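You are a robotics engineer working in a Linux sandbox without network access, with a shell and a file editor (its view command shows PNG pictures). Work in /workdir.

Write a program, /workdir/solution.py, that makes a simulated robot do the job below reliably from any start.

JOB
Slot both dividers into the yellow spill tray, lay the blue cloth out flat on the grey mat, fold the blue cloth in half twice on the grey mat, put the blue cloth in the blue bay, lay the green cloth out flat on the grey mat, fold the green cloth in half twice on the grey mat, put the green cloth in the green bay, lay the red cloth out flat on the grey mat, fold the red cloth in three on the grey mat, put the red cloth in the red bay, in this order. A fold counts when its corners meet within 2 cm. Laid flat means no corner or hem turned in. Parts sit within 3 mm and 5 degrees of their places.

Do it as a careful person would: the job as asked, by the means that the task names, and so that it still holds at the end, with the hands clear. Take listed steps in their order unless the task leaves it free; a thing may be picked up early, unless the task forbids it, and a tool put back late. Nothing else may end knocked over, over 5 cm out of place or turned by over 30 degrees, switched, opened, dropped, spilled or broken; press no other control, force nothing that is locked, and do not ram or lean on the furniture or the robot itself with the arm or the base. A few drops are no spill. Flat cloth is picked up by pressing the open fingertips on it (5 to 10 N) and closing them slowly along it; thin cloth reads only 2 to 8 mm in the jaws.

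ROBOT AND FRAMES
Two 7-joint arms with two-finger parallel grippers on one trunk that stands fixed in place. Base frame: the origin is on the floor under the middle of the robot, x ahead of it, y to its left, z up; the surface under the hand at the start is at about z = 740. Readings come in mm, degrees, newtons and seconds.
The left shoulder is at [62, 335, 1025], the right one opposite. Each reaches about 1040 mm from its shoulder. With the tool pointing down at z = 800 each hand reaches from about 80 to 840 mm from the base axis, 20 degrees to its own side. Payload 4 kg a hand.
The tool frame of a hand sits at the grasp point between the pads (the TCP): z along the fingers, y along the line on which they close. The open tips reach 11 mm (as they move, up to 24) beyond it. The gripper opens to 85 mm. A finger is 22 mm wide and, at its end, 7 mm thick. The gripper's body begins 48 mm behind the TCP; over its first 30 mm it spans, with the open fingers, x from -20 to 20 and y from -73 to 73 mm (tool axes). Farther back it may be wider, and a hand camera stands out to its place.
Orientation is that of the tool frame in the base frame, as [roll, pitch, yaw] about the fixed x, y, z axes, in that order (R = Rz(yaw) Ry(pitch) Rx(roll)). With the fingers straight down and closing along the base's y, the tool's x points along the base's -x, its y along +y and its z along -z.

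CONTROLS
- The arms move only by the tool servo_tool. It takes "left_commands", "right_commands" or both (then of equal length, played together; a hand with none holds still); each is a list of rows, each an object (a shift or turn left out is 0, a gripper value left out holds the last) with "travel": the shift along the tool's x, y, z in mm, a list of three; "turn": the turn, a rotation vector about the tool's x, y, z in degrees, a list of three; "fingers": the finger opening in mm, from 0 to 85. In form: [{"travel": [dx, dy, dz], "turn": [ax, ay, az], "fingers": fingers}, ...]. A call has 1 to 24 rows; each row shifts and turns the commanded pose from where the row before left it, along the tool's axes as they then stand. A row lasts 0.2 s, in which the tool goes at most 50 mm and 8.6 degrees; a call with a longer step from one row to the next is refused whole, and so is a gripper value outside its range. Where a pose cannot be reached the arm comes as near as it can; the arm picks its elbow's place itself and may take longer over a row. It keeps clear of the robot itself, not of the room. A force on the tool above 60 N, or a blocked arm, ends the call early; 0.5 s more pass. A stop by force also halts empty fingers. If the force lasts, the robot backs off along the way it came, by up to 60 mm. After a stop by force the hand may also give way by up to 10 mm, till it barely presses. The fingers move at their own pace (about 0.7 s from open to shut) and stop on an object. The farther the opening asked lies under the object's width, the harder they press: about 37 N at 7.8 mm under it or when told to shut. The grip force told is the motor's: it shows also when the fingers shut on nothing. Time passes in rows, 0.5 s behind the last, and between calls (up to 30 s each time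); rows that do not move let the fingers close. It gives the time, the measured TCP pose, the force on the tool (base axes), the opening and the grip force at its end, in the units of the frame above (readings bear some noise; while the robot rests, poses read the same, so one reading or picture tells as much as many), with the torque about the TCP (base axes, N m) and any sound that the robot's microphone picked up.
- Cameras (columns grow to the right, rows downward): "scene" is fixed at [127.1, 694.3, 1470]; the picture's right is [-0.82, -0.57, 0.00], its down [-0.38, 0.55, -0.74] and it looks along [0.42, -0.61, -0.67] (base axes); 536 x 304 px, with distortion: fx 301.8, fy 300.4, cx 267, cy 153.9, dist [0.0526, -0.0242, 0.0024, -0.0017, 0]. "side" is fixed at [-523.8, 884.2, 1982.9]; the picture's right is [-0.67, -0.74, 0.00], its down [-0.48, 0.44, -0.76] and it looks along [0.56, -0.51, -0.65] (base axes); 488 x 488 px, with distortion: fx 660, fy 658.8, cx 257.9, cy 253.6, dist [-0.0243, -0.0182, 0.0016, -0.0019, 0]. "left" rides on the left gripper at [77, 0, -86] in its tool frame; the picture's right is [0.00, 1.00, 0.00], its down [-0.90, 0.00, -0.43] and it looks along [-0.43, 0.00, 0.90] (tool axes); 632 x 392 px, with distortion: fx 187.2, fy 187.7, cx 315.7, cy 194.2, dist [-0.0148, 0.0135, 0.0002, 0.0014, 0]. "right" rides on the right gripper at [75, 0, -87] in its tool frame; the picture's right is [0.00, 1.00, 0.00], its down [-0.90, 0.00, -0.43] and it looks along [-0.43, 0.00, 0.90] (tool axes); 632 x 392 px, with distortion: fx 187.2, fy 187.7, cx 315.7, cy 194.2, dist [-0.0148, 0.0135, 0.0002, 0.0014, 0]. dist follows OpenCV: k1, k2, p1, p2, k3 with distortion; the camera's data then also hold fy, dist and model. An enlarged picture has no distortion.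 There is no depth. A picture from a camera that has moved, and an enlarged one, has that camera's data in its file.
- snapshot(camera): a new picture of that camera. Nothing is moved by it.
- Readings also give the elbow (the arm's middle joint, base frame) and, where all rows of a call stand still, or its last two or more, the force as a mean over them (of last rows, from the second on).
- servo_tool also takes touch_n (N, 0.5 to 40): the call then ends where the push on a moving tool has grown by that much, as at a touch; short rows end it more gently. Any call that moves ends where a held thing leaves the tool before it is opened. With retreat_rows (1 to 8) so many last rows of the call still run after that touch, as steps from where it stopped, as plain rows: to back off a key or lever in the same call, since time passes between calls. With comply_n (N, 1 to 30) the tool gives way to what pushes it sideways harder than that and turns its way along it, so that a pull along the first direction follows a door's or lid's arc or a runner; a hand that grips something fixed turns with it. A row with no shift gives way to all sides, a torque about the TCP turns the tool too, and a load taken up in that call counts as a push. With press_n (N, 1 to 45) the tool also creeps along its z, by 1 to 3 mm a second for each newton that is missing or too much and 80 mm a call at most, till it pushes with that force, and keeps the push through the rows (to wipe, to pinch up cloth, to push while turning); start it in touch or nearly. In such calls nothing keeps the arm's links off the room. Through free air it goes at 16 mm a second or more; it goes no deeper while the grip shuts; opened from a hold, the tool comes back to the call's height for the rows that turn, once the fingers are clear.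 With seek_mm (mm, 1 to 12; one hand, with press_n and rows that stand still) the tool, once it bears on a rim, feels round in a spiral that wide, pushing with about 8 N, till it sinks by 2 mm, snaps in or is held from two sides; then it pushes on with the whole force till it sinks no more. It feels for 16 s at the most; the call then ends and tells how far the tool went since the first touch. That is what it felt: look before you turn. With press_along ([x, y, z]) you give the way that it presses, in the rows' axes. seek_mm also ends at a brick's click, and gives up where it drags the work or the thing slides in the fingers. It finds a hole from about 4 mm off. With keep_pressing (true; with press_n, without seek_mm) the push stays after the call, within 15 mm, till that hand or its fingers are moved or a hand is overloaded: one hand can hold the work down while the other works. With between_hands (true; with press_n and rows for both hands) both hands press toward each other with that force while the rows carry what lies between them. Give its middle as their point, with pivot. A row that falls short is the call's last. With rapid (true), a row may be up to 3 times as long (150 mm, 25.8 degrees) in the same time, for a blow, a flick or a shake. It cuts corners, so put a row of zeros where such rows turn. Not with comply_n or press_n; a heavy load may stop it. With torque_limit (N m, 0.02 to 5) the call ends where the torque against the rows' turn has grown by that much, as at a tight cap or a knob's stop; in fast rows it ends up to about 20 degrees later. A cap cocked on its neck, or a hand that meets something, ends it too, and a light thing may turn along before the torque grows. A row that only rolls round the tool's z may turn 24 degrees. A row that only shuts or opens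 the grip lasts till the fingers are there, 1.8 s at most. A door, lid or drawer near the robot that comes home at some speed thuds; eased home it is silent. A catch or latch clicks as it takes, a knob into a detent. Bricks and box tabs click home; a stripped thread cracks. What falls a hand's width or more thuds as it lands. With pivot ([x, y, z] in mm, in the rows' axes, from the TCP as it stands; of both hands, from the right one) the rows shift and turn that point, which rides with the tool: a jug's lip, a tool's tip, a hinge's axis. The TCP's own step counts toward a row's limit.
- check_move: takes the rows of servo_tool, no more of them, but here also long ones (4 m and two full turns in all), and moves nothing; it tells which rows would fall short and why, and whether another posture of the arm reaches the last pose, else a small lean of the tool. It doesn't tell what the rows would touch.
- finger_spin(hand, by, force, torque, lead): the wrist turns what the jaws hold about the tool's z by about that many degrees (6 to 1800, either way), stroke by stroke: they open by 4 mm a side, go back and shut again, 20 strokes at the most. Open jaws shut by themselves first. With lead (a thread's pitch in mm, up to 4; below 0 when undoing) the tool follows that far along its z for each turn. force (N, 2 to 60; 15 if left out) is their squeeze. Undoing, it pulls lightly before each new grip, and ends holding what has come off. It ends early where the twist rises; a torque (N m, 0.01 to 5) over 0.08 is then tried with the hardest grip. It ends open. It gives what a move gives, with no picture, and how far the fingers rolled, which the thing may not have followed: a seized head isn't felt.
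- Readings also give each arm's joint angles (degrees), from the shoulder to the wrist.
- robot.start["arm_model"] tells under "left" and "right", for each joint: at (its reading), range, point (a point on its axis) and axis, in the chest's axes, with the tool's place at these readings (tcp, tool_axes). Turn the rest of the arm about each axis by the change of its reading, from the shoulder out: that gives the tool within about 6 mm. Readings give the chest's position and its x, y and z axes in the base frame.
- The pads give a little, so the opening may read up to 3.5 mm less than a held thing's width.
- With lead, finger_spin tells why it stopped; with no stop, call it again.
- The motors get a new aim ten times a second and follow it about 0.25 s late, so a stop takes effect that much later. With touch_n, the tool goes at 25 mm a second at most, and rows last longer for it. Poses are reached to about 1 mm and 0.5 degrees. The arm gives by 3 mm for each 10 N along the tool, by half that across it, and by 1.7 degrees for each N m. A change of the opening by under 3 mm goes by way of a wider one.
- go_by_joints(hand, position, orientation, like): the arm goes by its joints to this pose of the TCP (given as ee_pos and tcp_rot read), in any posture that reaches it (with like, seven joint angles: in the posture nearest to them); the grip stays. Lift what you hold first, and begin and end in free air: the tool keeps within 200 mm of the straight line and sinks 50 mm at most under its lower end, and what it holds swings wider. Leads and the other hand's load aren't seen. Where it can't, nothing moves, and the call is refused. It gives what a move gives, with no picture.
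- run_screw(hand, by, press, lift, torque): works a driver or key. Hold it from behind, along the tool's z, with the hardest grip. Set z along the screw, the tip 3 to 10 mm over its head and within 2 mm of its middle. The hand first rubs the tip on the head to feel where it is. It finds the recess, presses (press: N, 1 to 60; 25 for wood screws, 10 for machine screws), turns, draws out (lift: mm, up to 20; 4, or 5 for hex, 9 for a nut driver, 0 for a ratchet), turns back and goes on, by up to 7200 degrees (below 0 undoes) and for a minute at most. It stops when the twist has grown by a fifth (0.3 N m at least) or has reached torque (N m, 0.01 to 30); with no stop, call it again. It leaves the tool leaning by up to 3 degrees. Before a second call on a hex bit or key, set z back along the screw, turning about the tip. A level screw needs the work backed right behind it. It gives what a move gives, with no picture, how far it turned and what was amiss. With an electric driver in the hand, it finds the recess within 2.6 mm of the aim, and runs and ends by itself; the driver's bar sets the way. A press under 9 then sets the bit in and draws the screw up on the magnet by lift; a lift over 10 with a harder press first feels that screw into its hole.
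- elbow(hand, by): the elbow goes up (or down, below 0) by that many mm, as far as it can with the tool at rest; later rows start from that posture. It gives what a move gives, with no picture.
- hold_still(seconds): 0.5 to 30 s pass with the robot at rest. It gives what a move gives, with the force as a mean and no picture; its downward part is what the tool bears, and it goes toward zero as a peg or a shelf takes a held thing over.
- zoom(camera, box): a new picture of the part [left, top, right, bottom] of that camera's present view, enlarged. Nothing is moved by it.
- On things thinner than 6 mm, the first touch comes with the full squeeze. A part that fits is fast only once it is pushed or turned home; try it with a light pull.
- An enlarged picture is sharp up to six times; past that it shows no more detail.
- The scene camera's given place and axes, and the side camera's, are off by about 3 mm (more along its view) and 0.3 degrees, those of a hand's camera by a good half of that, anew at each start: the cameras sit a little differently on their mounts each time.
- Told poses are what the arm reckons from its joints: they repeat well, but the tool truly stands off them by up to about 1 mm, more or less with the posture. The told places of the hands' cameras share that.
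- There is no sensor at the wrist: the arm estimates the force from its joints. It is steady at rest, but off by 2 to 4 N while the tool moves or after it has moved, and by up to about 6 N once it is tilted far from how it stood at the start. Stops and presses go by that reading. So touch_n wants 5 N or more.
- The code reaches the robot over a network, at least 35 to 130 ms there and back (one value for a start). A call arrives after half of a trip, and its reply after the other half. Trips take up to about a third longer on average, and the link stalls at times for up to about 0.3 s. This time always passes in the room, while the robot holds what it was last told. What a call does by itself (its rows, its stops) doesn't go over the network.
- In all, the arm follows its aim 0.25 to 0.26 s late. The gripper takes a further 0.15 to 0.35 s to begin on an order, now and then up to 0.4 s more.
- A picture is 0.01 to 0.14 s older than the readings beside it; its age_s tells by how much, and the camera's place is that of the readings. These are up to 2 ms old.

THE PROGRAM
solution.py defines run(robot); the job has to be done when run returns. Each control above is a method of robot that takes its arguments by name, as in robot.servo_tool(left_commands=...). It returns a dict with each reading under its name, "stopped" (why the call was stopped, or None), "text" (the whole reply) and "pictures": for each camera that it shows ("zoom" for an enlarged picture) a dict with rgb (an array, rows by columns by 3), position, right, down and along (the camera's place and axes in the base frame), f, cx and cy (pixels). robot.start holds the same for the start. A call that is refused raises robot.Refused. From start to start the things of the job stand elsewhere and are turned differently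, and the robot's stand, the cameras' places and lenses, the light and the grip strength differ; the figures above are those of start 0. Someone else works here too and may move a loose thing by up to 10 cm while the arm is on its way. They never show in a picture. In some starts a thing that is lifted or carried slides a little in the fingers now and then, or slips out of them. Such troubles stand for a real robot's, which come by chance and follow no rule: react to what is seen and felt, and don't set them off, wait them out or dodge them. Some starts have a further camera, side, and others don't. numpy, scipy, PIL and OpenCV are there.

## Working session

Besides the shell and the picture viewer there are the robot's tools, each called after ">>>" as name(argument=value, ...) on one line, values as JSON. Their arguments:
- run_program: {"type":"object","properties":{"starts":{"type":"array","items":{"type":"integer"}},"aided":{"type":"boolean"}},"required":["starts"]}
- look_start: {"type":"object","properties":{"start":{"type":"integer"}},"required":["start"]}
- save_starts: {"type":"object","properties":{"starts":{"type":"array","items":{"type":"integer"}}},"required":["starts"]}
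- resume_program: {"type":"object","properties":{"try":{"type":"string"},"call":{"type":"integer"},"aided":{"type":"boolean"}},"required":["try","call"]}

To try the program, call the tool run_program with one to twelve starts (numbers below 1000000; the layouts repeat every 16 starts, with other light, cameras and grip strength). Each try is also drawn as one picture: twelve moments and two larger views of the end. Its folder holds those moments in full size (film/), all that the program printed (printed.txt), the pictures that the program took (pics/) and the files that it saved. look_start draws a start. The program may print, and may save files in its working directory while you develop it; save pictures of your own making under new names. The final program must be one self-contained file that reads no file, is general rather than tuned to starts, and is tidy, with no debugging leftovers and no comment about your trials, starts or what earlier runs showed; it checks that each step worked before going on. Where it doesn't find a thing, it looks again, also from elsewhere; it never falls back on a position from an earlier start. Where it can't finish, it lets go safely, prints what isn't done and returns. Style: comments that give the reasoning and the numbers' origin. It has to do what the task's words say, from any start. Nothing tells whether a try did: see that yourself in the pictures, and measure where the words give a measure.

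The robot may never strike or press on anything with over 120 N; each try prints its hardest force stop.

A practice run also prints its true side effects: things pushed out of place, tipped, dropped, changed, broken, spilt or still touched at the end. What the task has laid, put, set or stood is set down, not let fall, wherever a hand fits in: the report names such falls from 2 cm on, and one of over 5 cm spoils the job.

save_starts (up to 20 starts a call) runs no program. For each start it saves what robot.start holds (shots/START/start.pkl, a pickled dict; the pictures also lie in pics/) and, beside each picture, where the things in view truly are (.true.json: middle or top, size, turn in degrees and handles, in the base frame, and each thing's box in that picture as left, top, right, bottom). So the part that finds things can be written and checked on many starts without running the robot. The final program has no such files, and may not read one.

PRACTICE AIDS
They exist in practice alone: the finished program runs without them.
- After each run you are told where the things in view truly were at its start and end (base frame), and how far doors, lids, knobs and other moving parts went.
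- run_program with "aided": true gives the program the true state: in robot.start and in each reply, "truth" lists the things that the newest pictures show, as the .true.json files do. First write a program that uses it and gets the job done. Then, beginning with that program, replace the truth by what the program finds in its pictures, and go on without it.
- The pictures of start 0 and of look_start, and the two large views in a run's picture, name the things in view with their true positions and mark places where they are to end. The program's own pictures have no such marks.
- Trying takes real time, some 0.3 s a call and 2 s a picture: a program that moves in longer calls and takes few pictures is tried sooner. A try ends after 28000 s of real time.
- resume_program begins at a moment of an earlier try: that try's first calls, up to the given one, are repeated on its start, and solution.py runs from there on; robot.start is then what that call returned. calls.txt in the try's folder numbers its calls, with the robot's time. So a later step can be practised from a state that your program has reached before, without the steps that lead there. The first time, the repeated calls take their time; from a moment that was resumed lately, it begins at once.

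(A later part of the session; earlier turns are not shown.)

>>> run_program(starts=[0,1,2,3,4,5,7,8,9,10,12,13], aided=true)

```text
start 0: the program ran to its end; ended at 131 s after 56 calls; force stops 0; side effects: none; picture: runs/042_start0/film.png
truly, at the start (base frame, mm): long divider middle [787.0, -132.0, 760.0], turned -90.0 degrees; short divider middle [673.0, -217.0, 765.0], turned -84.0 degrees; blue cloth middle [387.0, 435.0, 757.0], its own corners [[378.0, 500.0, 741.0], [314.0, 404.0, 743.0], [398.0, 325.0, 743.0], [471.0, 517.0, 741.0]], 36% lying open; grey mat top [425.0, 60.0, 741.0], turned -90.0 degrees; blue bay top [369.0, -222.0, 744.0], turned -90.0 degrees; green cloth middle [704.0, 400.0, 755.0], its own corners [[713.0, 438.0, 741.0], [775.0, 392.0, 741.0], [700.0, 462.0, 773.0], [620.0, 463.0, 741.0]], 26% lying open; green bay top [540.0, -222.0, 744.0], turned -90.0 degrees; red cloth middle [686.0, 115.0, 758.0], its own corners [[669.0, 129.0, 741.0], [765.0, 20.0, 742.0], [666.0, 57.0, 781.0], [664.0, 231.0, 742.0]], 27% lying open; red bay top [455.0, -374.0, 744.0], turned -90.0 degrees; spill tray middle [455.0, -290.0, 757.0], turned -90.0 degrees; divider stand middle [694.0, -214.0, 748.0], turned -84.0 degrees
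truly, at the end (base frame, mm): long divider middle [787.0, -132.0, 760.0], turned -90.0 degrees; short divider middle [673.0, -217.0, 765.0], turned -84.0 degrees; blue cloth middle [375.0, -225.0, 749.0], its own corners [[439.0, -167.0, 747.0], [438.0, -167.0, 753.0], [439.0, -179.0, 756.0], [436.0, -162.0, 745.0]], 25% lying open; grey mat top [425.0, 60.0, 741.0], turned -90.0 degrees; blue bay top [369.0, -222.0, 744.0], turned -90.0 degrees; green cloth middle [704.0, 400.0, 755.0], its own corners [[713.0, 438.0, 741.0], [775.0, 392.0, 741.0], [700.0, 462.0, 773.0], [620.0, 463.0, 741.0]], 26% lying open; green bay top [540.0, -222.0, 744.0], turned -90.0 degrees; red cloth middle [686.0, 115.0, 758.0], its own corners [[669.0, 129.0, 741.0], [765.0, 20.0, 742.0], [666.0, 57.0, 781.0], [664.0, 231.0, 742.0]], 27% lying open; red bay top [455.0, -374.0, 744.0], turned -90.0 degrees; spill tray middle [455.0, -290.0, 757.0], turned -90.0 degrees

start 1: the program ran to its end; ended at 152 s after 73 calls; force stops 0; side effects: blue cloth is still touched; picture: runs/042_start1/film.png
truly, at the start (base frame, mm): long divider middle [771.0, -281.0, 765.0], turned -108.0 degrees; short divider middle [729.0, -267.0, 765.0], turned -108.0 degrees; blue cloth middle [445.0, 393.0, 754.0], its own corners [[407.0, 454.0, 741.0], [381.0, 362.0, 741.0], [520.0, 265.0, 746.0], [518.0, 496.0, 741.0]], 48% lying open; grey mat top [475.0, 10.0, 741.0], turned -90.0 degrees; blue bay top [419.0, -272.0, 744.0], turned -90.0 degrees; green cloth middle [697.0, 333.0, 754.0], its own corners [[696.0, 364.0, 741.0], [770.0, 334.0, 741.0], [719.0, 409.0, 769.0], [597.0, 367.0, 741.0]], 27% lying open; green bay top [590.0, -272.0, 744.0], turned -90.0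 degrees; red cloth middle [757.0, 106.0, 757.0], its own corners [[735.0, 132.0, 741.0], [772.0, -6.0, 742.0], [715.0, 162.0, 759.0], [721.0, 220.0, 741.0]], 23% lying open; red bay top [505.0, -424.0, 744.0], turned -90.0 degrees; spill tray middle [505.0, -340.0, 757.0], turned -90.0 degrees; divider stand middle [750.0, -274.0, 748.0], turned -108.0 degrees
truly, at the end (base frame, mm): long divider middle [771.0, -281.0, 765.0], turned -108.0 degrees; short divider middle [729.0, -267.0, 765.0], turned -108.0 degrees; blue cloth middle [429.0, -271.0, 801.0], its own corners [[288.0, -264.0, 750.0], [410.0, -370.0, 944.0], [554.0, -353.0, 745.0], [479.0, -128.0, 742.0]], 65% lying open; grey mat top [475.0, 10.0, 741.0], turned -90.0 degrees; blue bay top [419.0, -272.0, 744.0], turned -90.0 degrees; green cloth middle [697.0, 333.0, 754.0], its own corners [[696.0, 364.0, 741.0], [770.0, 334.0, 741.0], [719.0, 409.0, 769.0], [597.0, 367.0, 741.0]], 27% lying open; green bay top [590.0, -272.0, 744.0], turned -90.0 degrees; red cloth middle [757.0, 106.0, 757.0], its own corners [[735.0, 132.0, 741.0], [772.0, -6.0, 742.0], [715.0, 162.0, 759.0], [721.0, 220.0, 741.0]], 23% lying open; red bay top [505.0, -424.0, 744.0], turned -90.0 degrees; spill tray middle [505.0, -340.0, 757.0], turned -90.0 degrees; divider stand middle [750.0, -274.0, 748.0], turned -108.0 degrees

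start 2: the program ran to its end; ended at 170 s after 70 calls; force stops 0; side effects: none; picture: runs/042_start2/film.png
truly, at the start (base frame, mm): long divider middle [758.0, -299.0, 765.0], turned -95.0 degrees; short divider middle [714.0, -295.0, 765.0], turned -95.0 degrees; blue cloth middle [423.0, 335.0, 757.0], its own corners [[426.0, 369.0, 742.0], [373.0, 296.0, 741.0], [430.0, 255.0, 741.0], [505.0, 408.0, 742.0]], 26% lying open; grey mat top [475.0, -40.0, 741.0], turned -90.0 degrees; blue bay top [419.0, -322.0, 744.0], turned -90.0 degrees; green cloth middle [791.0, 272.0, 755.0], its own corners [[807.0, 308.0, 741.0], [870.0, 258.0, 741.0], [794.0, 340.0, 770.0], [675.0, 303.0, 741.0]], 26% lying open; green bay top [590.0, -322.0, 744.0], turned -90.0 degrees; red cloth middle [712.0, 9.0, 757.0], its own corners [[698.0, 31.0, 741.0], [723.0, -98.0, 742.0], [687.0, 24.0, 774.0], [672.0, 127.0, 741.0]], 25% lying open; red bay top [505.0, -474.0, 744.0], turned -90.0 degrees; spill tray middle [505.0, -390.0, 757.0], turned -90.0 degrees; divider stand middle [736.0, -297.0, 748.0], turned -95.0 degrees
truly, at the end (base frame, mm): long divider middle [758.0, -299.0, 765.0], turned -95.0 degrees; short divider middle [714.0, -295.0, 765.0], turned -95.0 degrees; blue cloth middle [423.0, -333.0, 750.0], its own corners [[485.0, -284.0, 758.0], [486.0, -285.0, 748.0], [485.0, -272.0, 745.0], [480.0, -296.0, 765.0]], 25% lying open; grey mat top [475.0, -40.0, 741.0], turned -90.0 degrees; blue bay top [419.0, -322.0, 744.0], turned -90.0 degrees; green cloth middle [791.0, 272.0, 755.0], its own corners [[807.0, 308.0, 741.0], [870.0, 258.0, 741.0], [794.0, 340.0, 770.0], [675.0, 303.0, 741.0]], 26% lying open; green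 bay top [590.0, -322.0, 744.0], turned -90.0 degrees; red cloth middle [712.0, 9.0, 757.0], its own corners [[698.0, 31.0, 741.0], [723.0, -98.0, 742.0], [687.0, 24.0, 774.0], [672.0, 127.0, 741.0]], 25% lying open; red bay top [505.0, -474.0, 744.0], turned -90.0 degrees; spill tray middle [505.0, -390.0, 757.0], turned -90.0 degrees; divider stand middle [736.0, -297.0, 748.0], turned -95.0 degrees

start 3: the program ran to its end; ended at 132 s after 65 calls; force stops 0; side effects: blue cloth is still touched; picture: runs/042_start3/film.png
truly, at the start (base frame, mm): long divider middle [781.0, -309.0, 765.0], turned -108.0 degrees; short divider middle [739.0, -296.0, 765.0], turned -108.0 degrees; blue cloth middle [442.0, 313.0, 757.0], its own corners [[404.0, 375.0, 741.0], [380.0, 275.0, 741.0], [542.0, 212.0, 741.0], [488.0, 426.0, 741.0]], 43% lying open; grey mat top [475.0, 10.0, 741.0], turned -90.0 degrees; blue bay top [419.0, -272.0, 744.0], turned -90.0 degrees; green cloth middle [723.0, 342.0, 758.0], its own corners [[736.0, 378.0, 741.0], [780.0, 289.0, 760.0], [753.0, 373.0, 789.0], [622.0, 386.0, 741.0]], 25% lying open; green bay top [590.0, -272.0, 744.0], turned -90.0 degrees; red cloth middle [721.0, 88.0, 759.0], its own corners [[682.0, 117.0, 741.0], [738.0, -8.0, 742.0], [687.0, 78.0, 785.0], [667.0, 195.0, 741.0]], 24% lying open; red bay top [505.0, -424.0, 744.0], turned -90.0 degrees; spill tray middle [505.0, -340.0, 757.0], turned -90.0 degrees; divider stand middle [760.0, -302.0, 748.0], turned -108.0 degrees
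truly, at the end (base frame, mm): long divider middle [781.0, -309.0, 765.0], turned -108.0 degrees; short divider middle [739.0, -296.0, 765.0], turned -108.0 degrees; blue cloth middle [415.0, -344.0, 806.0], its own corners [[460.0, -319.0, 776.0], [369.0, -324.0, 749.0], [448.0, -317.0, 752.0], [445.0, -349.0, 894.0]], 17% lying open; grey mat top [475.0, 10.0, 741.0], turned -90.0 degrees; blue bay top [419.0, -272.0, 744.0], turned -90.0 degrees; green cloth middle [723.0, 342.0, 758.0], its own corners [[736.0, 378.0, 741.0], [780.0, 289.0, 760.0], [753.0, 373.0, 789.0], [622.0, 386.0, 741.0]], 25% lying open; green bay top [590.0, -272.0, 744.0], turned -90.0 degrees; red cloth middle [721.0, 88.0, 759.0], its own corners [[682.0, 117.0, 741.0], [738.0, -8.0, 742.0], [687.0, 78.0, 785.0], [667.0, 195.0, 741.0]], 24% lying open; red bay top [505.0, -424.0, 744.0], turned -90.0 degrees; spill tray middle [505.0, -340.0, 757.0], turned -90.0 degrees; divider stand middle [760.0, -302.0, 748.0], turned -108.0 degrees

start 4: the program ran to its end; ended at 143 s after 60 calls; force stops 0; side effects: none; picture: runs/042_start4/film.png
truly, at the start (base frame, mm): long divider middle [751.0, -164.0, 760.0], turned -78.0 degrees; short divider middle [623.0, -165.0, 765.0], turned -87.0 degrees; blue cloth middle [387.0, 436.0, 759.0], its own corners [[368.0, 489.0, 741.0], [326.0, 406.0, 741.0], [416.0, 316.0, 742.0], [457.0, 512.0, 741.0]], 38% lying open; grey mat top [375.0, 110.0, 741.0], turned -90.0 degrees; blue bay top [319.0, -172.0, 744.0], turned -90.0 degrees; green cloth middle [664.0, 370.0, 756.0], its own corners [[679.0, 399.0, 741.0], [723.0, 331.0, 751.0], [671.0, 432.0, 776.0], [573.0, 435.0, 741.0]], 25% lying open; green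 bay top [490.0, -172.0, 744.0], turned -90.0 degrees; red cloth middle [610.0, 176.0, 758.0], its own corners [[587.0, 196.0, 741.0], [643.0, 82.0, 742.0], [571.0, 225.0, 768.0], [570.0, 296.0, 741.0]], 23% lying open; red bay top [405.0, -324.0, 744.0], turned -90.0 degrees; spill tray middle [405.0, -240.0, 757.0], turned -90.0 degrees; divider stand middle [644.0, -164.0, 748.0], turned -87.0 degrees
truly, at the end (base frame, mm): long divider middle [751.0, -164.0, 760.0], turned -78.0 degrees; short divider middle [623.0, -165.0, 765.0], turned -87.0 degrees; blue cloth middle [378.0, 100.0, 745.0], its own corners [[509.0, 220.0, 742.0], [264.0, 229.0, 742.0], [245.0, -24.0, 742.0], [483.0, -24.0, 755.0]], 93% lying open; grey mat top [375.0, 110.0, 741.0], turned -90.0 degrees; blue bay top [319.0, -172.0, 744.0], turned -90.0 degrees; green cloth middle [664.0, 370.0, 756.0], its own corners [[679.0, 399.0, 741.0], [723.0, 331.0, 751.0], [671.0, 432.0, 776.0], [573.0, 435.0, 741.0]], 25% lying open; green bay top [490.0, -172.0, 744.0], turned -90.0 degrees; red cloth middle [610.0, 176.0, 758.0], its own corners [[587.0, 196.0, 741.0], [643.0, 82.0, 742.0], [571.0, 225.0, 768.0], [570.0, 296.0, 741.0]], 23% lying open; red bay top [405.0, -324.0, 744.0], turned -90.0 degrees; spill tray middle [405.0, -240.0, 757.0], turned -90.0 degrees; divider stand middle [644.0, -164.0, 748.0], turned -87.0 degrees

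start 5: the program ran to its end; ended at 126 s after 56 calls; force stops 0; side effects: none; picture: runs/042_start5/film.png
truly, at the start (base frame, mm): long divider middle [889.0, -279.0, 760.0], turned -86.0 degrees; short divider middle [727.0, -247.0, 765.0], turned -96.0 degrees; blue cloth middle [448.0, 350.0, 755.0], its own corners [[412.0, 415.0, 741.0], [390.0, 321.0, 747.0], [525.0, 230.0, 744.0], [513.0, 457.0, 741.0]], 46% lying open; grey mat top [475.0, 10.0, 741.0], turned -90.0 degrees; blue bay top [419.0, -272.0, 744.0], turned -90.0 degrees; green cloth middle [686.0, 363.0, 754.0], its own corners [[691.0, 402.0, 741.0], [774.0, 373.0, 755.0], [682.0, 422.0, 763.0], [573.0, 361.0, 741.0]], 29% lying open; green bay top [590.0, -272.0, 744.0], turned -90.0 degrees; red cloth middle [800.0, 99.0, 760.0], its own corners [[771.0, 132.0, 741.0], [794.0, -2.0, 742.0], [762.0, 104.0, 780.0], [789.0, 221.0, 741.0]], 26% lying open; red bay top [505.0, -424.0, 744.0], turned -90.0 degrees; spill tray middle [505.0, -340.0, 757.0], turned -90.0 degrees
truly, at the end (base frame, mm): long divider middle [889.0, -279.0, 760.0], turned -86.0 degrees; short divider middle [727.0, -247.0, 765.0], turned -96.0 degrees; blue cloth middle [422.0, -280.0, 750.0], its own corners [[478.0, -234.0, 747.0], [483.0, -211.0, 746.0], [485.0, -211.0, 754.0], [475.0, -228.0, 745.0]], 26% lying open; grey mat top [475.0, 10.0, 741.0], turned -90.0 degrees; blue bay top [419.0, -272.0, 744.0], turned -90.0 degrees; green cloth middle [686.0, 363.0, 754.0], its own corners [[691.0, 402.0, 741.0], [774.0, 373.0, 755.0], [682.0, 422.0, 763.0], [573.0, 361.0, 741.0]], 29% lying open; green bay top [590.0, -272.0, 744.0], turned -90.0 degrees; red cloth middle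 [800.0, 99.0, 760.0], its own corners [[771.0, 132.0, 741.0], [794.0, -2.0, 742.0], [762.0, 104.0, 780.0], [789.0, 221.0, 741.0]], 26% lying open; red bay top [505.0, -424.0, 744.0], turned -90.0 degrees; spill tray middle [505.0, -340.0, 757.0], turned -90.0 degrees

start 7: the program ran to its end; ended at 101 s after 42 calls; force stops 0; side effects: none; picture: runs/042_start7/film.png
truly, at the start (base frame, mm): long divider middle [881.0, -241.0, 760.0], turned 80.0 degrees; short divider middle [724.0, -126.0, 765.0], turned -86.0 degrees; blue cloth middle [455.0, 403.0, 757.0], its own corners [[444.0, 458.0, 741.0], [390.0, 398.0, 741.0], [539.0, 298.0, 745.0], [518.0, 499.0, 741.0]], 40% lying open; grey mat top [475.0, 60.0, 741.0], turned -90.0 degrees; blue bay top [419.0, -222.0, 744.0], turned -90.0 degrees; green cloth middle [759.0, 383.0, 755.0], its own corners [[775.0, 418.0, 741.0], [828.0, 354.0, 742.0], [755.0, 443.0, 758.0], [678.0, 458.0, 741.0]], 27% lying open; green bay top [590.0, -222.0, 744.0], turned -90.0 degrees; red cloth middle [701.0, 118.0, 759.0], its own corners [[677.0, 153.0, 741.0], [714.0, 22.0, 742.0], [657.0, 110.0, 798.0], [666.0, 237.0, 741.0]], 24% lying open; red bay top [505.0, -374.0, 744.0], turned -90.0 degrees; spill tray middle [505.0, -290.0, 757.0], turned -90.0 degrees; divider stand middle [746.0, -125.0, 748.0], turned -86.0 degrees
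truly, at the end (base frame, mm): long divider middle [881.0, -241.0, 760.0], turned 80.0 degrees; short divider middle [724.0, -126.0, 765.0], turned -86.0 degrees; blue cloth middle [405.0, 55.0, 744.0], its own corners [[457.0, 195.0, 745.0], [472.0, -63.0, 742.0], [444.0, -80.0, 756.0], [467.0, 172.0, 742.0]], 52% lying open; grey mat top [475.0, 60.0, 741.0], turned -90.0 degrees; blue bay top [419.0, -222.0, 744.0], turned -90.0 degrees; green cloth middle [759.0, 383.0, 755.0], its own corners [[775.0, 418.0, 741.0], [828.0, 354.0, 742.0], [755.0, 443.0, 758.0], [678.0, 458.0, 741.0]], 27% lying open; green bay top [590.0, -222.0, 744.0], turned -90.0 degrees; red cloth middle [701.0, 118.0, 759.0], its own corners [[677.0, 153.0, 741.0], [714.0, 22.0, 742.0], [657.0, 110.0, 798.0], [666.0, 237.0, 741.0]], 24% lying open; red bay top [505.0, -374.0, 744.0], turned -90.0 degrees; spill tray middle [505.0, -290.0, 757.0], turned -90.0 degrees; divider stand middle [746.0, -125.0, 748.0], turned -86.0 degrees

start 8: the program ran to its end; ended at 156 s after 70 calls; force stops 0; side effects: none; picture: runs/042_start8/film.png
truly, at the start (base frame, mm): long divider middle [867.0, -302.0, 760.0], turned 117.0 degrees; short divider middle [728.0, -270.0, 765.0], turned -90.0 degrees; blue cloth middle [464.0, 319.0, 754.0], its own corners [[418.0, 371.0, 741.0], [403.0, 271.0, 741.0], [574.0, 222.0, 743.0], [501.0, 440.0, 741.0]], 46% lying open; grey mat top [475.0, 10.0, 741.0], turned -90.0 degrees; blue bay top [419.0, -272.0, 744.0], turned -90.0 degrees; green cloth middle [715.0, 356.0, 756.0], its own corners [[714.0, 389.0, 741.0], [785.0, 344.0, 742.0], [725.0, 414.0, 762.0], [626.0, 407.0, 741.0]], 24% lying open; green bay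 top [590.0, -272.0, 744.0], turned -90.0 degrees; red cloth middle [723.0, 132.0, 756.0], its own corners [[710.0, 146.0, 741.0], [756.0, 5.0, 742.0], [667.0, 162.0, 746.0], [709.0, 250.0, 746.0]], 25% lying open; red bay top [505.0, -424.0, 744.0], turned -90.0 degrees; spill tray middle [505.0, -340.0, 757.0], turned -90.0 degrees; divider stand middle [750.0, -270.0, 748.0], turned -90.0 degrees
truly, at the end (base frame, mm): long divider middle [867.0, -302.0, 760.0], turned 117.0 degrees; short divider middle [728.0, -270.0, 765.0], turned -90.0 degrees; blue cloth middle [416.0, -277.0, 749.0], its own corners [[472.0, -208.0, 745.0], [474.0, -221.0, 746.0], [477.0, -225.0, 745.0], [472.0, -224.0, 763.0]], 26% lying open; grey mat top [475.0, 10.0, 741.0], turned -90.0 degrees; blue bay top [419.0, -272.0, 744.0], turned -90.0 degrees; green cloth middle [715.0, 356.0, 756.0], its own corners [[714.0, 389.0, 741.0], [785.0, 344.0, 742.0], [725.0, 414.0, 762.0], [626.0, 407.0, 741.0]], 24% lying open; green bay top [590.0, -272.0, 744.0], turned -90.0 degrees; red cloth middle [723.0, 132.0, 756.0], its own corners [[710.0, 146.0, 741.0], [756.0, 5.0, 742.0], [667.0, 162.0, 746.0], [709.0, 250.0, 746.0]], 25% lying open; red bay top [505.0, -424.0, 744.0], turned -90.0 degrees; spill tray middle [505.0, -340.0, 757.0], turned -90.0 degrees

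start 9: the program ran to its end; ended at 217 s after 98 calls; force stops 0; side effects: none; picture: runs/042_start9/film.png
truly, at the start (base frame, mm): long divider middle [811.0, -153.0, 760.0], turned -128.0 degrees; short divider middle [691.0, -164.0, 765.0], turned -94.0 degrees; blue cloth middle [404.0, 391.0, 756.0], its own corners [[366.0, 468.0, 741.0], [356.0, 356.0, 741.0], [481.0, 275.0, 745.0], [495.0, 463.0, 741.0]], 41% lying open; grey mat top [425.0, 110.0, 741.0], turned -90.0 degrees; blue bay top [369.0, -172.0, 744.0], turned -90.0 degrees; green cloth middle [737.0, 438.0, 753.0], its own corners [[755.0, 484.0, 741.0], [806.0, 422.0, 742.0], [733.0, 502.0, 758.0], [650.0, 500.0, 741.0]], 25% lying open; green bay top [540.0, -172.0, 744.0], turned -90.0 degrees; red cloth middle [704.0, 178.0, 758.0], its own corners [[666.0, 199.0, 741.0], [727.0, 85.0, 742.0], [679.0, 218.0, 764.0], [662.0, 293.0, 741.0]], 24% lying open; red bay top [455.0, -324.0, 744.0], turned -90.0 degrees; spill tray middle [455.0, -240.0, 757.0], turned -90.0 degrees; divider stand middle [713.0, -166.0, 748.0], turned -94.0 degrees
truly, at the end (base frame, mm): long divider middle [811.0, -153.0, 760.0], turned -128.0 degrees; short divider middle [691.0, -164.0, 765.0], turned -94.0 degrees; blue cloth middle [371.0, -167.0, 750.0], its own corners [[404.0, -103.0, 748.0], [425.0, -102.0, 757.0], [431.0, -102.0, 750.0], [413.0, -123.0, 751.0]], 25% lying open; grey mat top [425.0, 110.0, 741.0], turned -90.0 degrees; blue bay top [369.0, -172.0, 744.0], turned -90.0 degrees; green cloth middle [737.0, 438.0, 753.0], its own corners [[755.0, 484.0, 741.0], [806.0, 422.0, 742.0], [733.0, 502.0, 758.0], [650.0, 500.0, 741.0]], 25% lying open;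 green bay top [540.0, -172.0, 744.0], turned -90.0 degrees; red cloth middle [704.0, 178.0, 758.0], its own corners [[666.0, 199.0, 741.0], [727.0, 85.0, 742.0], [679.0, 218.0, 764.0], [662.0, 293.0, 741.0]], 24% lying open; red bay top [455.0, -324.0, 744.0], turned -90.0 degrees; spill tray middle [455.0, -240.0, 757.0], turned -90.0 degrees

start 10: the program ran to its end; ended at 228 s after 101 calls; force stops 0; side effects: none; picture: runs/042_start10/film.png
truly, at the start (base frame, mm): long divider middle [810.0, -235.0, 760.0], turned 65.0 degrees; short divider middle [683.0, -199.0, 765.0], turned -108.0 degrees; blue cloth middle [423.0, 327.0, 755.0], its own corners [[380.0, 354.0, 741.0], [396.0, 276.0, 741.0], [541.0, 249.0, 748.0], [447.0, 450.0, 741.0]], 44% lying open; grey mat top [425.0, 10.0, 741.0], turned -90.0 degrees; blue bay top [369.0, -272.0, 744.0], turned -90.0 degrees; green cloth middle [690.0, 276.0, 753.0], its own corners [[700.0, 311.0, 741.0], [766.0, 276.0, 741.0], [673.0, 338.0, 767.0], [601.0, 334.0, 741.0]], 27% lying open; green bay top [540.0, -272.0, 744.0], turned -90.0 degrees; red cloth middle [713.0, 50.0, 757.0], its own corners [[702.0, 63.0, 741.0], [756.0, -73.0, 742.0], [654.0, 48.0, 761.0], [694.0, 153.0, 741.0]], 25% lying open; red bay top [455.0, -424.0, 744.0], turned -90.0 degrees; spill tray middle [455.0, -340.0, 757.0], turned -90.0 degrees; divider stand middle [704.0, -206.0, 748.0], turned -108.0 degrees
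truly, at the end (base frame, mm): long divider middle [810.0, -235.0, 760.0], turned 65.0 degrees; short divider middle [683.0, -199.0, 765.0], turned -108.0 degrees; blue cloth middle [373.0, -279.0, 751.0], its own corners [[444.0, -245.0, 760.0], [443.0, -217.0, 745.0], [450.0, -240.0, 754.0], [410.0, -212.0, 745.0]], 27% lying open; grey mat top [425.0, 10.0, 741.0], turned -90.0 degrees; blue bay top [369.0, -272.0, 744.0], turned -90.0 degrees; green cloth middle [690.0, 276.0, 753.0], its own corners [[700.0, 311.0, 741.0], [766.0, 276.0, 741.0], [673.0, 338.0, 767.0], [601.0, 334.0, 741.0]], 27% lying open; green bay top [540.0, -272.0, 744.0], turned -90.0 degrees; red cloth middle [713.0, 50.0, 757.0], its own corners [[702.0, 63.0, 741.0], [756.0, -73.0, 742.0], [654.0, 48.0, 761.0], [694.0, 153.0, 741.0]], 25% lying open; red bay top [455.0, -424.0, 744.0], turned -90.0 degrees; spill tray middle [455.0, -340.0, 757.0], turned -90.0 degrees

start 12: the program ran to its end; ended at 191 s after 85 calls; force stops 0; side effects: none; picture: runs/042_start12/film.png
truly, at the start (base frame, mm): long divider middle [850.0, -276.0, 760.0], turned 89.0 degrees; short divider middle [720.0, -224.0, 765.0], turned -84.0 degrees; blue cloth middle [427.0, 361.0, 754.0], its own corners [[369.0, 402.0, 741.0], [381.0, 307.0, 741.0], [545.0, 273.0, 746.0], [447.0, 487.0, 741.0]], 46% lying open; grey mat top [475.0, 10.0, 741.0], turned -90.0 degrees; blue bay top [419.0, -272.0, 744.0], turned -90.0 degrees; green cloth middle [689.0, 266.0, 755.0], its own corners [[691.0, 299.0, 741.0], [761.0, 256.0, 754.0], [671.0, 328.0, 766.0], [583.0, 290.0, 741.0]], 25% lying open; green bay top [590.0, -272.0, 744.0], turned -90.0 degrees; red cloth middle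 [754.0, 62.0, 756.0], its own corners [[737.0, 59.0, 741.0], [793.0, -70.0, 742.0], [706.0, 86.0, 760.0], [722.0, 173.0, 741.0]], 27% lying open; red bay top [505.0, -424.0, 744.0], turned -90.0 degrees; spill tray middle [505.0, -340.0, 757.0], turned -90.0 degrees; divider stand middle [742.0, -221.0, 748.0], turned -84.0 degrees
truly, at the end (base frame, mm): long divider middle [850.0, -276.0, 760.0], turned 89.0 degrees; short divider middle [720.0, -224.0, 765.0], turned -84.0 degrees; blue cloth middle [420.0, -282.0, 752.0], its own corners [[450.0, -222.0, 745.0], [473.0, -218.0, 757.0], [476.0, -210.0, 766.0], [472.0, -239.0, 745.0]], 26% lying open; grey mat top [475.0, 10.0, 741.0], turned -90.0 degrees; blue bay top [419.0, -272.0, 744.0], turned -90.0 degrees; green cloth middle [689.0, 266.0, 755.0], its own corners [[691.0, 299.0, 741.0], [761.0, 256.0, 754.0], [671.0, 328.0, 766.0], [583.0, 290.0, 741.0]], 25% lying open; green bay top [590.0, -272.0, 744.0], turned -90.0 degrees; red cloth middle [754.0, 62.0, 756.0], its own corners [[737.0, 59.0, 741.0], [793.0, -70.0, 742.0], [706.0, 86.0, 760.0], [722.0, 173.0, 741.0]], 27% lying open; red bay top [505.0, -424.0, 744.0], turned -90.0 degrees; spill tray middle [505.0, -340.0, 757.0], turned -90.0 degrees

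start 13: the program ran to its end; ended at 139 s after 57 calls; force stops 0; side effects: none; picture: runs/042_start13/film.png
truly, at the start (base frame, mm): long divider middle [894.0, -230.0, 760.0], turned 89.0 degrees; short divider middle [686.0, -235.0, 765.0], turned -113.0 degrees; blue cloth middle [393.0, 311.0, 756.0], its own corners [[359.0, 351.0, 743.0], [333.0, 284.0, 741.0], [480.0, 248.0, 744.0], [460.0, 418.0, 741.0]], 31% lying open; grey mat top [425.0, 10.0, 741.0], turned -90.0 degrees; blue bay top [369.0, -272.0, 744.0], turned -90.0 degrees; green cloth middle [736.0, 292.0, 756.0], its own corners [[735.0, 324.0, 741.0], [806.0, 317.0, 743.0], [755.0, 356.0, 768.0], [624.0, 296.0, 741.0]], 25% lying open; green bay top [540.0, -272.0, 744.0], turned -90.0 degrees; red cloth middle [708.0, 29.0, 758.0], its own corners [[696.0, 62.0, 741.0], [712.0, -80.0, 742.0], [679.0, 67.0, 753.0], [659.0, 135.0, 741.0]], 24% lying open; red bay top [455.0, -424.0, 744.0], turned -90.0 degrees; spill tray middle [455.0, -340.0, 757.0], turned -90.0 degrees; divider stand middle [706.0, -244.0, 748.0], turned -113.0 degrees
truly, at the end (base frame, mm): long divider middle [894.0, -230.0, 760.0], turned 89.0 degrees; short divider middle [686.0, -235.0, 765.0], turned -113.0 degrees; blue cloth middle [408.0, 26.0, 744.0], its own corners [[295.0, -112.0, 752.0], [538.0, -78.0, 750.0], [515.0, 167.0, 745.0], [291.0, 132.0, 746.0]], 92% lying open; grey mat top [425.0, 10.0, 741.0], turned -90.0 degrees; blue bay top [369.0, -272.0, 744.0], turned -90.0 degrees; green cloth middle [736.0, 292.0, 756.0], its own corners [[735.0, 324.0, 741.0], [806.0, 317.0, 743.0], [755.0, 356.0, 768.0], [624.0, 296.0, 741.0]], 25% lying open; green bay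 top [540.0, -272.0, 744.0], turned -90.0 degrees; red cloth middle [708.0, 29.0, 758.0], its own corners [[696.0, 62.0, 741.0], [712.0, -80.0, 742.0], [679.0, 67.0, 753.0], [659.0, 135.0, 741.0]], 24% lying open; red bay top [455.0, -424.0, 744.0], turned -90.0 degrees; spill tray middle [455.0, -340.0, 757.0], turned -90.0 degrees; divider stand middle [706.0, -244.0, 748.0], turned -113.0 degrees
```

```bash
cd /workdir; python3 dev/ops.py runs/042_* | grep -v NOPLAN | cut -c1-170
```

```text
== 042_start0 ['131.3']  begin blue  > 0.36;
   lay232 R8L2 2.3,2.3@2,3:22,19 s211 > 0.99 z 1 7 11 14 | 258 253 253 256 m 6 4 2 0;
   foldA R0L0 2.9,2.9 > 0.52 z 4 12 2 1 d 3 4 251 253 | e 262 130;
   foldC R24L3 2.3,8.8 > 0.26 z 3 10 21 1 d 11 3d 22 | e 125 131;
   stow R9 4.4 > 0.25 z 6 12 15 4 d 17 3d 20 | e 127 126;
== 042_start1 ['152.1']  begin blue  > 0.48;
   lay232 R8L2 2.6,2.6@2,3:19,17 s224 > 0.39;
   single L0 miss@0:68 > 0.36;
   single L0 1.9@0:17 > 0.52;
   lay214 L2R2 2.6,1.6@3,0:17,31 s212 > 0.8;
   lay327 R0L0 miss@0,2:114,12 > 0.8;
   lay218 R2L2 2.6,4.5@1,2:21,18 s213 > 0.65 !TROUBLE time;
== 042_start10 ['228.3']  begin blue  > 0.44;
   lay232 R16L2 2.3,2.3@2,3:19,21 s223 > 0.94 z 1 2 1 14 | 245 254 245 248 m 0 2 2 3;
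   lay224W R2L2 2.3,2.3@1,0:19,20 > 0.97 z 13 14 11 1 | 253 256 252 251 m 3 2 2 3;
   lay226W R2L2 2.3,2.3@2,3:16,20 > 0.97 z 2 1 4 5 | 253 256 242 255 m 1 2 5 1;
   lay222W L2R2 2.3,2.3@2,1:20,18 > 0.98 z 13 13 14 12 | 257 254 255 250 m 3 3 1 4;
   foldA R0L0 2.1,3.9 > 0.52 z 1 15 15 1 d 12 22 244 255 | e 267 140;
   foldC L24R3 3.6,2.3 > 0.28 z 13 7 10 1 d 47 3d 48 | e 134 142;
   stow R9 3.9 > 0.27 z 19 4 13 4 d 49 3d 50 | e 134 141;
== 042_start12 ['190.5']  begin blue  > 0.46;
   lay232 R16L2 2.0,2.3@2,3:18,18 s224 > 0.94 z 1 2 5 13 | 234 259 252 251 m 0 3 2 2;
   lay228W R2L2 2.3,3.2@1,0:17,16 > 0.95 z 23 14 11 1 | 251 250 260 245 m 4 2 2 3;
   lay229W R2L2 2.3,2.3@2,3:16,16 > 0.97 z 1 1 6 14 | 255 257 247 258 m 1 2 7 0;
   foldA R0L0 2.0,3.5 > 0.51 z 1 3 5 1 d 11 22 244 255 | e 269 129;
   foldC L24R3 2.9,2.9 > 0.27 z 1 14 26 1 d 33 3d 42 | e 137 134;
   stow R9 6.1 > 0.26 z 4 16 25 4 d 29 3d 36 | e 132 136;
== 042_start13 ['139.0']  begin blue  > 0.31;
   lay232 R8L2 3.1,2.3@2,3:18,21 s150 > 0.17;
   lay116 L8R24 miss@0,1:46,159 > 0.27 !right hand out of reach, approached as f;
   lay232 L2R32 miss@0,2:50,40 > 0.27 !right hand out of reach, approached as f;
   single L0 3.6@1:35 > 0.42;
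   lay232 R2L8 2.3,2.9@0,3:19,19 s220 > 0.92 z 11 9 4 5 | 257 255 255 221 m 1 4 9 4 !TROUBLE time;
== 042_start2 ['170.4']  begin blue  > 0.26;
   lay232 R8L16 2.4,2.0@2,3:19,19 s210 > 0.96 z 2 4 11 13 | 256 258 255 251 m 1 11 2 1;
   lay224W R2L2 2.4,2.4@0,3:17,17 > 1.0 z 11 1 8 12 | 255 259 256 252 m 1 1 4 1;
   foldA R0L0 2.0,2.4 > 0.49 z 21 5 1 1 d 5 7 244 249 | e 261 131;
   foldC L16R3 2.8,2.4 > 0.26 z 20 3 1 21 d 14 3d 25 | e 131 132;
   stow R9 3.2 > 0.25 z 17 7 4 24 d 25 3d 32 | e 127 127;
== 042_start3 ['131.5']  begin blue  > 0.43;
   lay232 R8L2 2.1,2.5@2,3:18,24 s222 > 0.96 z 3 2 6 13 | 254 256 253 249 m 0 4 4 1;
   lay218W L2R8 2.1,6.1@0,3:22,17 > 0.95 z 12 1 2 1 | 257 260 239 251 m 3 7 1 1;
   lay229W L8R2 2.1,8.7@2,3:10,18 > !TROUBLE blue cloth is not to be seen;
== 042_start4 ['142.9']  begin blue  > 0.38;
   lay232 R8L2 2.9,2.3@2,3:21,18 s229 > 0.2;
   single L8 3.6@3:25 > 0.43;
   lay190 L2R2 2.3,2.3@1,2:22,19 s211 > 0.89 | 242 240 244 237 m 5 0 4 4;
   lay211W L16R8 9.1,2.3@0,3:14,21 > 0.93 z 1 1 1 14 | 238 244 250 260 m 4 1 5 3 !TROUBLE time;
== 042_start5 ['126.4']  begin blue  > 0.46;
   lay232 R8L2 2.4,2.0@2,3:21,18 s216 > 0.96 z 2 1 9 13 | 255 252 253 252 m 1 1 4 1;
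   foldA R0L0 4.3,2.0 > 0.51 z 3 5 4 1 d 3 3 253 256 | e 262 132;
   foldC L24R3 3.2,3.2 > 0.28 z 3 4 7 1 d 19 3d 20 | e 136 135;
   stow R9 4.3 > 0.26 z 6 5 13 4 d 24 3d 25 | e 129 130;
== 042_start7 ['101.3']  begin blue  > 0.4;
   lay232 R24L2 2.4,2.4@2,3:24,17 s220 > 0.95 z 3 1 1 11 | 244 255 251 249 m 9 4 2 2;
   lay224W R2L2 2.4,1.9@1,0:24,17 > 0.96 z 12 14 15 1 | 252 256 250 254 m 3 4 1 0;
   foldA R0L0 1.9,1.9 > 0.52 z 4 1 15 1 d 25 33 235 253 | e 277 134;
== 042_start8 ['155.7']  begin blue  > 0.46;
   lay232 R16L2 2.4,2.4@2,3:18,19 s212 > 0.91 z 1 1 2 13 | 259 257 211 259 m 3 11 3 2;
   lay228W R2L2 2.4,2.4@0,3:15,14 > 0.99 z 12 1 11 12 | 255 257 259 255 m 3 0 2 2;
   foldA R0L0 5.2,2.8 > 0.5 z 24 8 1 1 d 2 7 243 245 | e 262 132;
   foldC L24R3 4.4,3.2 > 0.24 z 1 4 1 18 d 12 3d 19 | e 127 132;
   stow R9 11.2 > 0.26 z 4 5 4 22 d 18 3d 24 | e 129 128;
== 042_start9 ['217.3']  begin blue  > 0.41;
   lay232 R16L2 1.8,2.4@2,3:18,18 s224 > 0.91 z 1 2 5 13 | 254 249 231 256 m 2 4 6 3;
   lay226W L2R8 2.4,2.1@0,3:15,13 > 0.93 z 14 1 1 1 | 257 243 255 246 m 1 1 7 2;
   lay227W L2R2 8.4,9.1@2,3:12,15 > 0.85;
   lay221W L8R2 2.4,2.4@1,0:16,16 > 0.98 z 13 13 5 1 | 259 256 259 255 m 2 6 1 3;
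   foldA R0L0 2.8,2.8 > 0.48 z 32 18 11 11 d 7 9 244 247 | e 266 129;
   foldC R16L3 2.4,2.8 > 0.26 z 4 8 5 9 d 23 3d 23 | e 129 132;
   stow R3 9.4 > 0.25 z 7 16 9 10 d 28 3d 28 | e 124 124;
```

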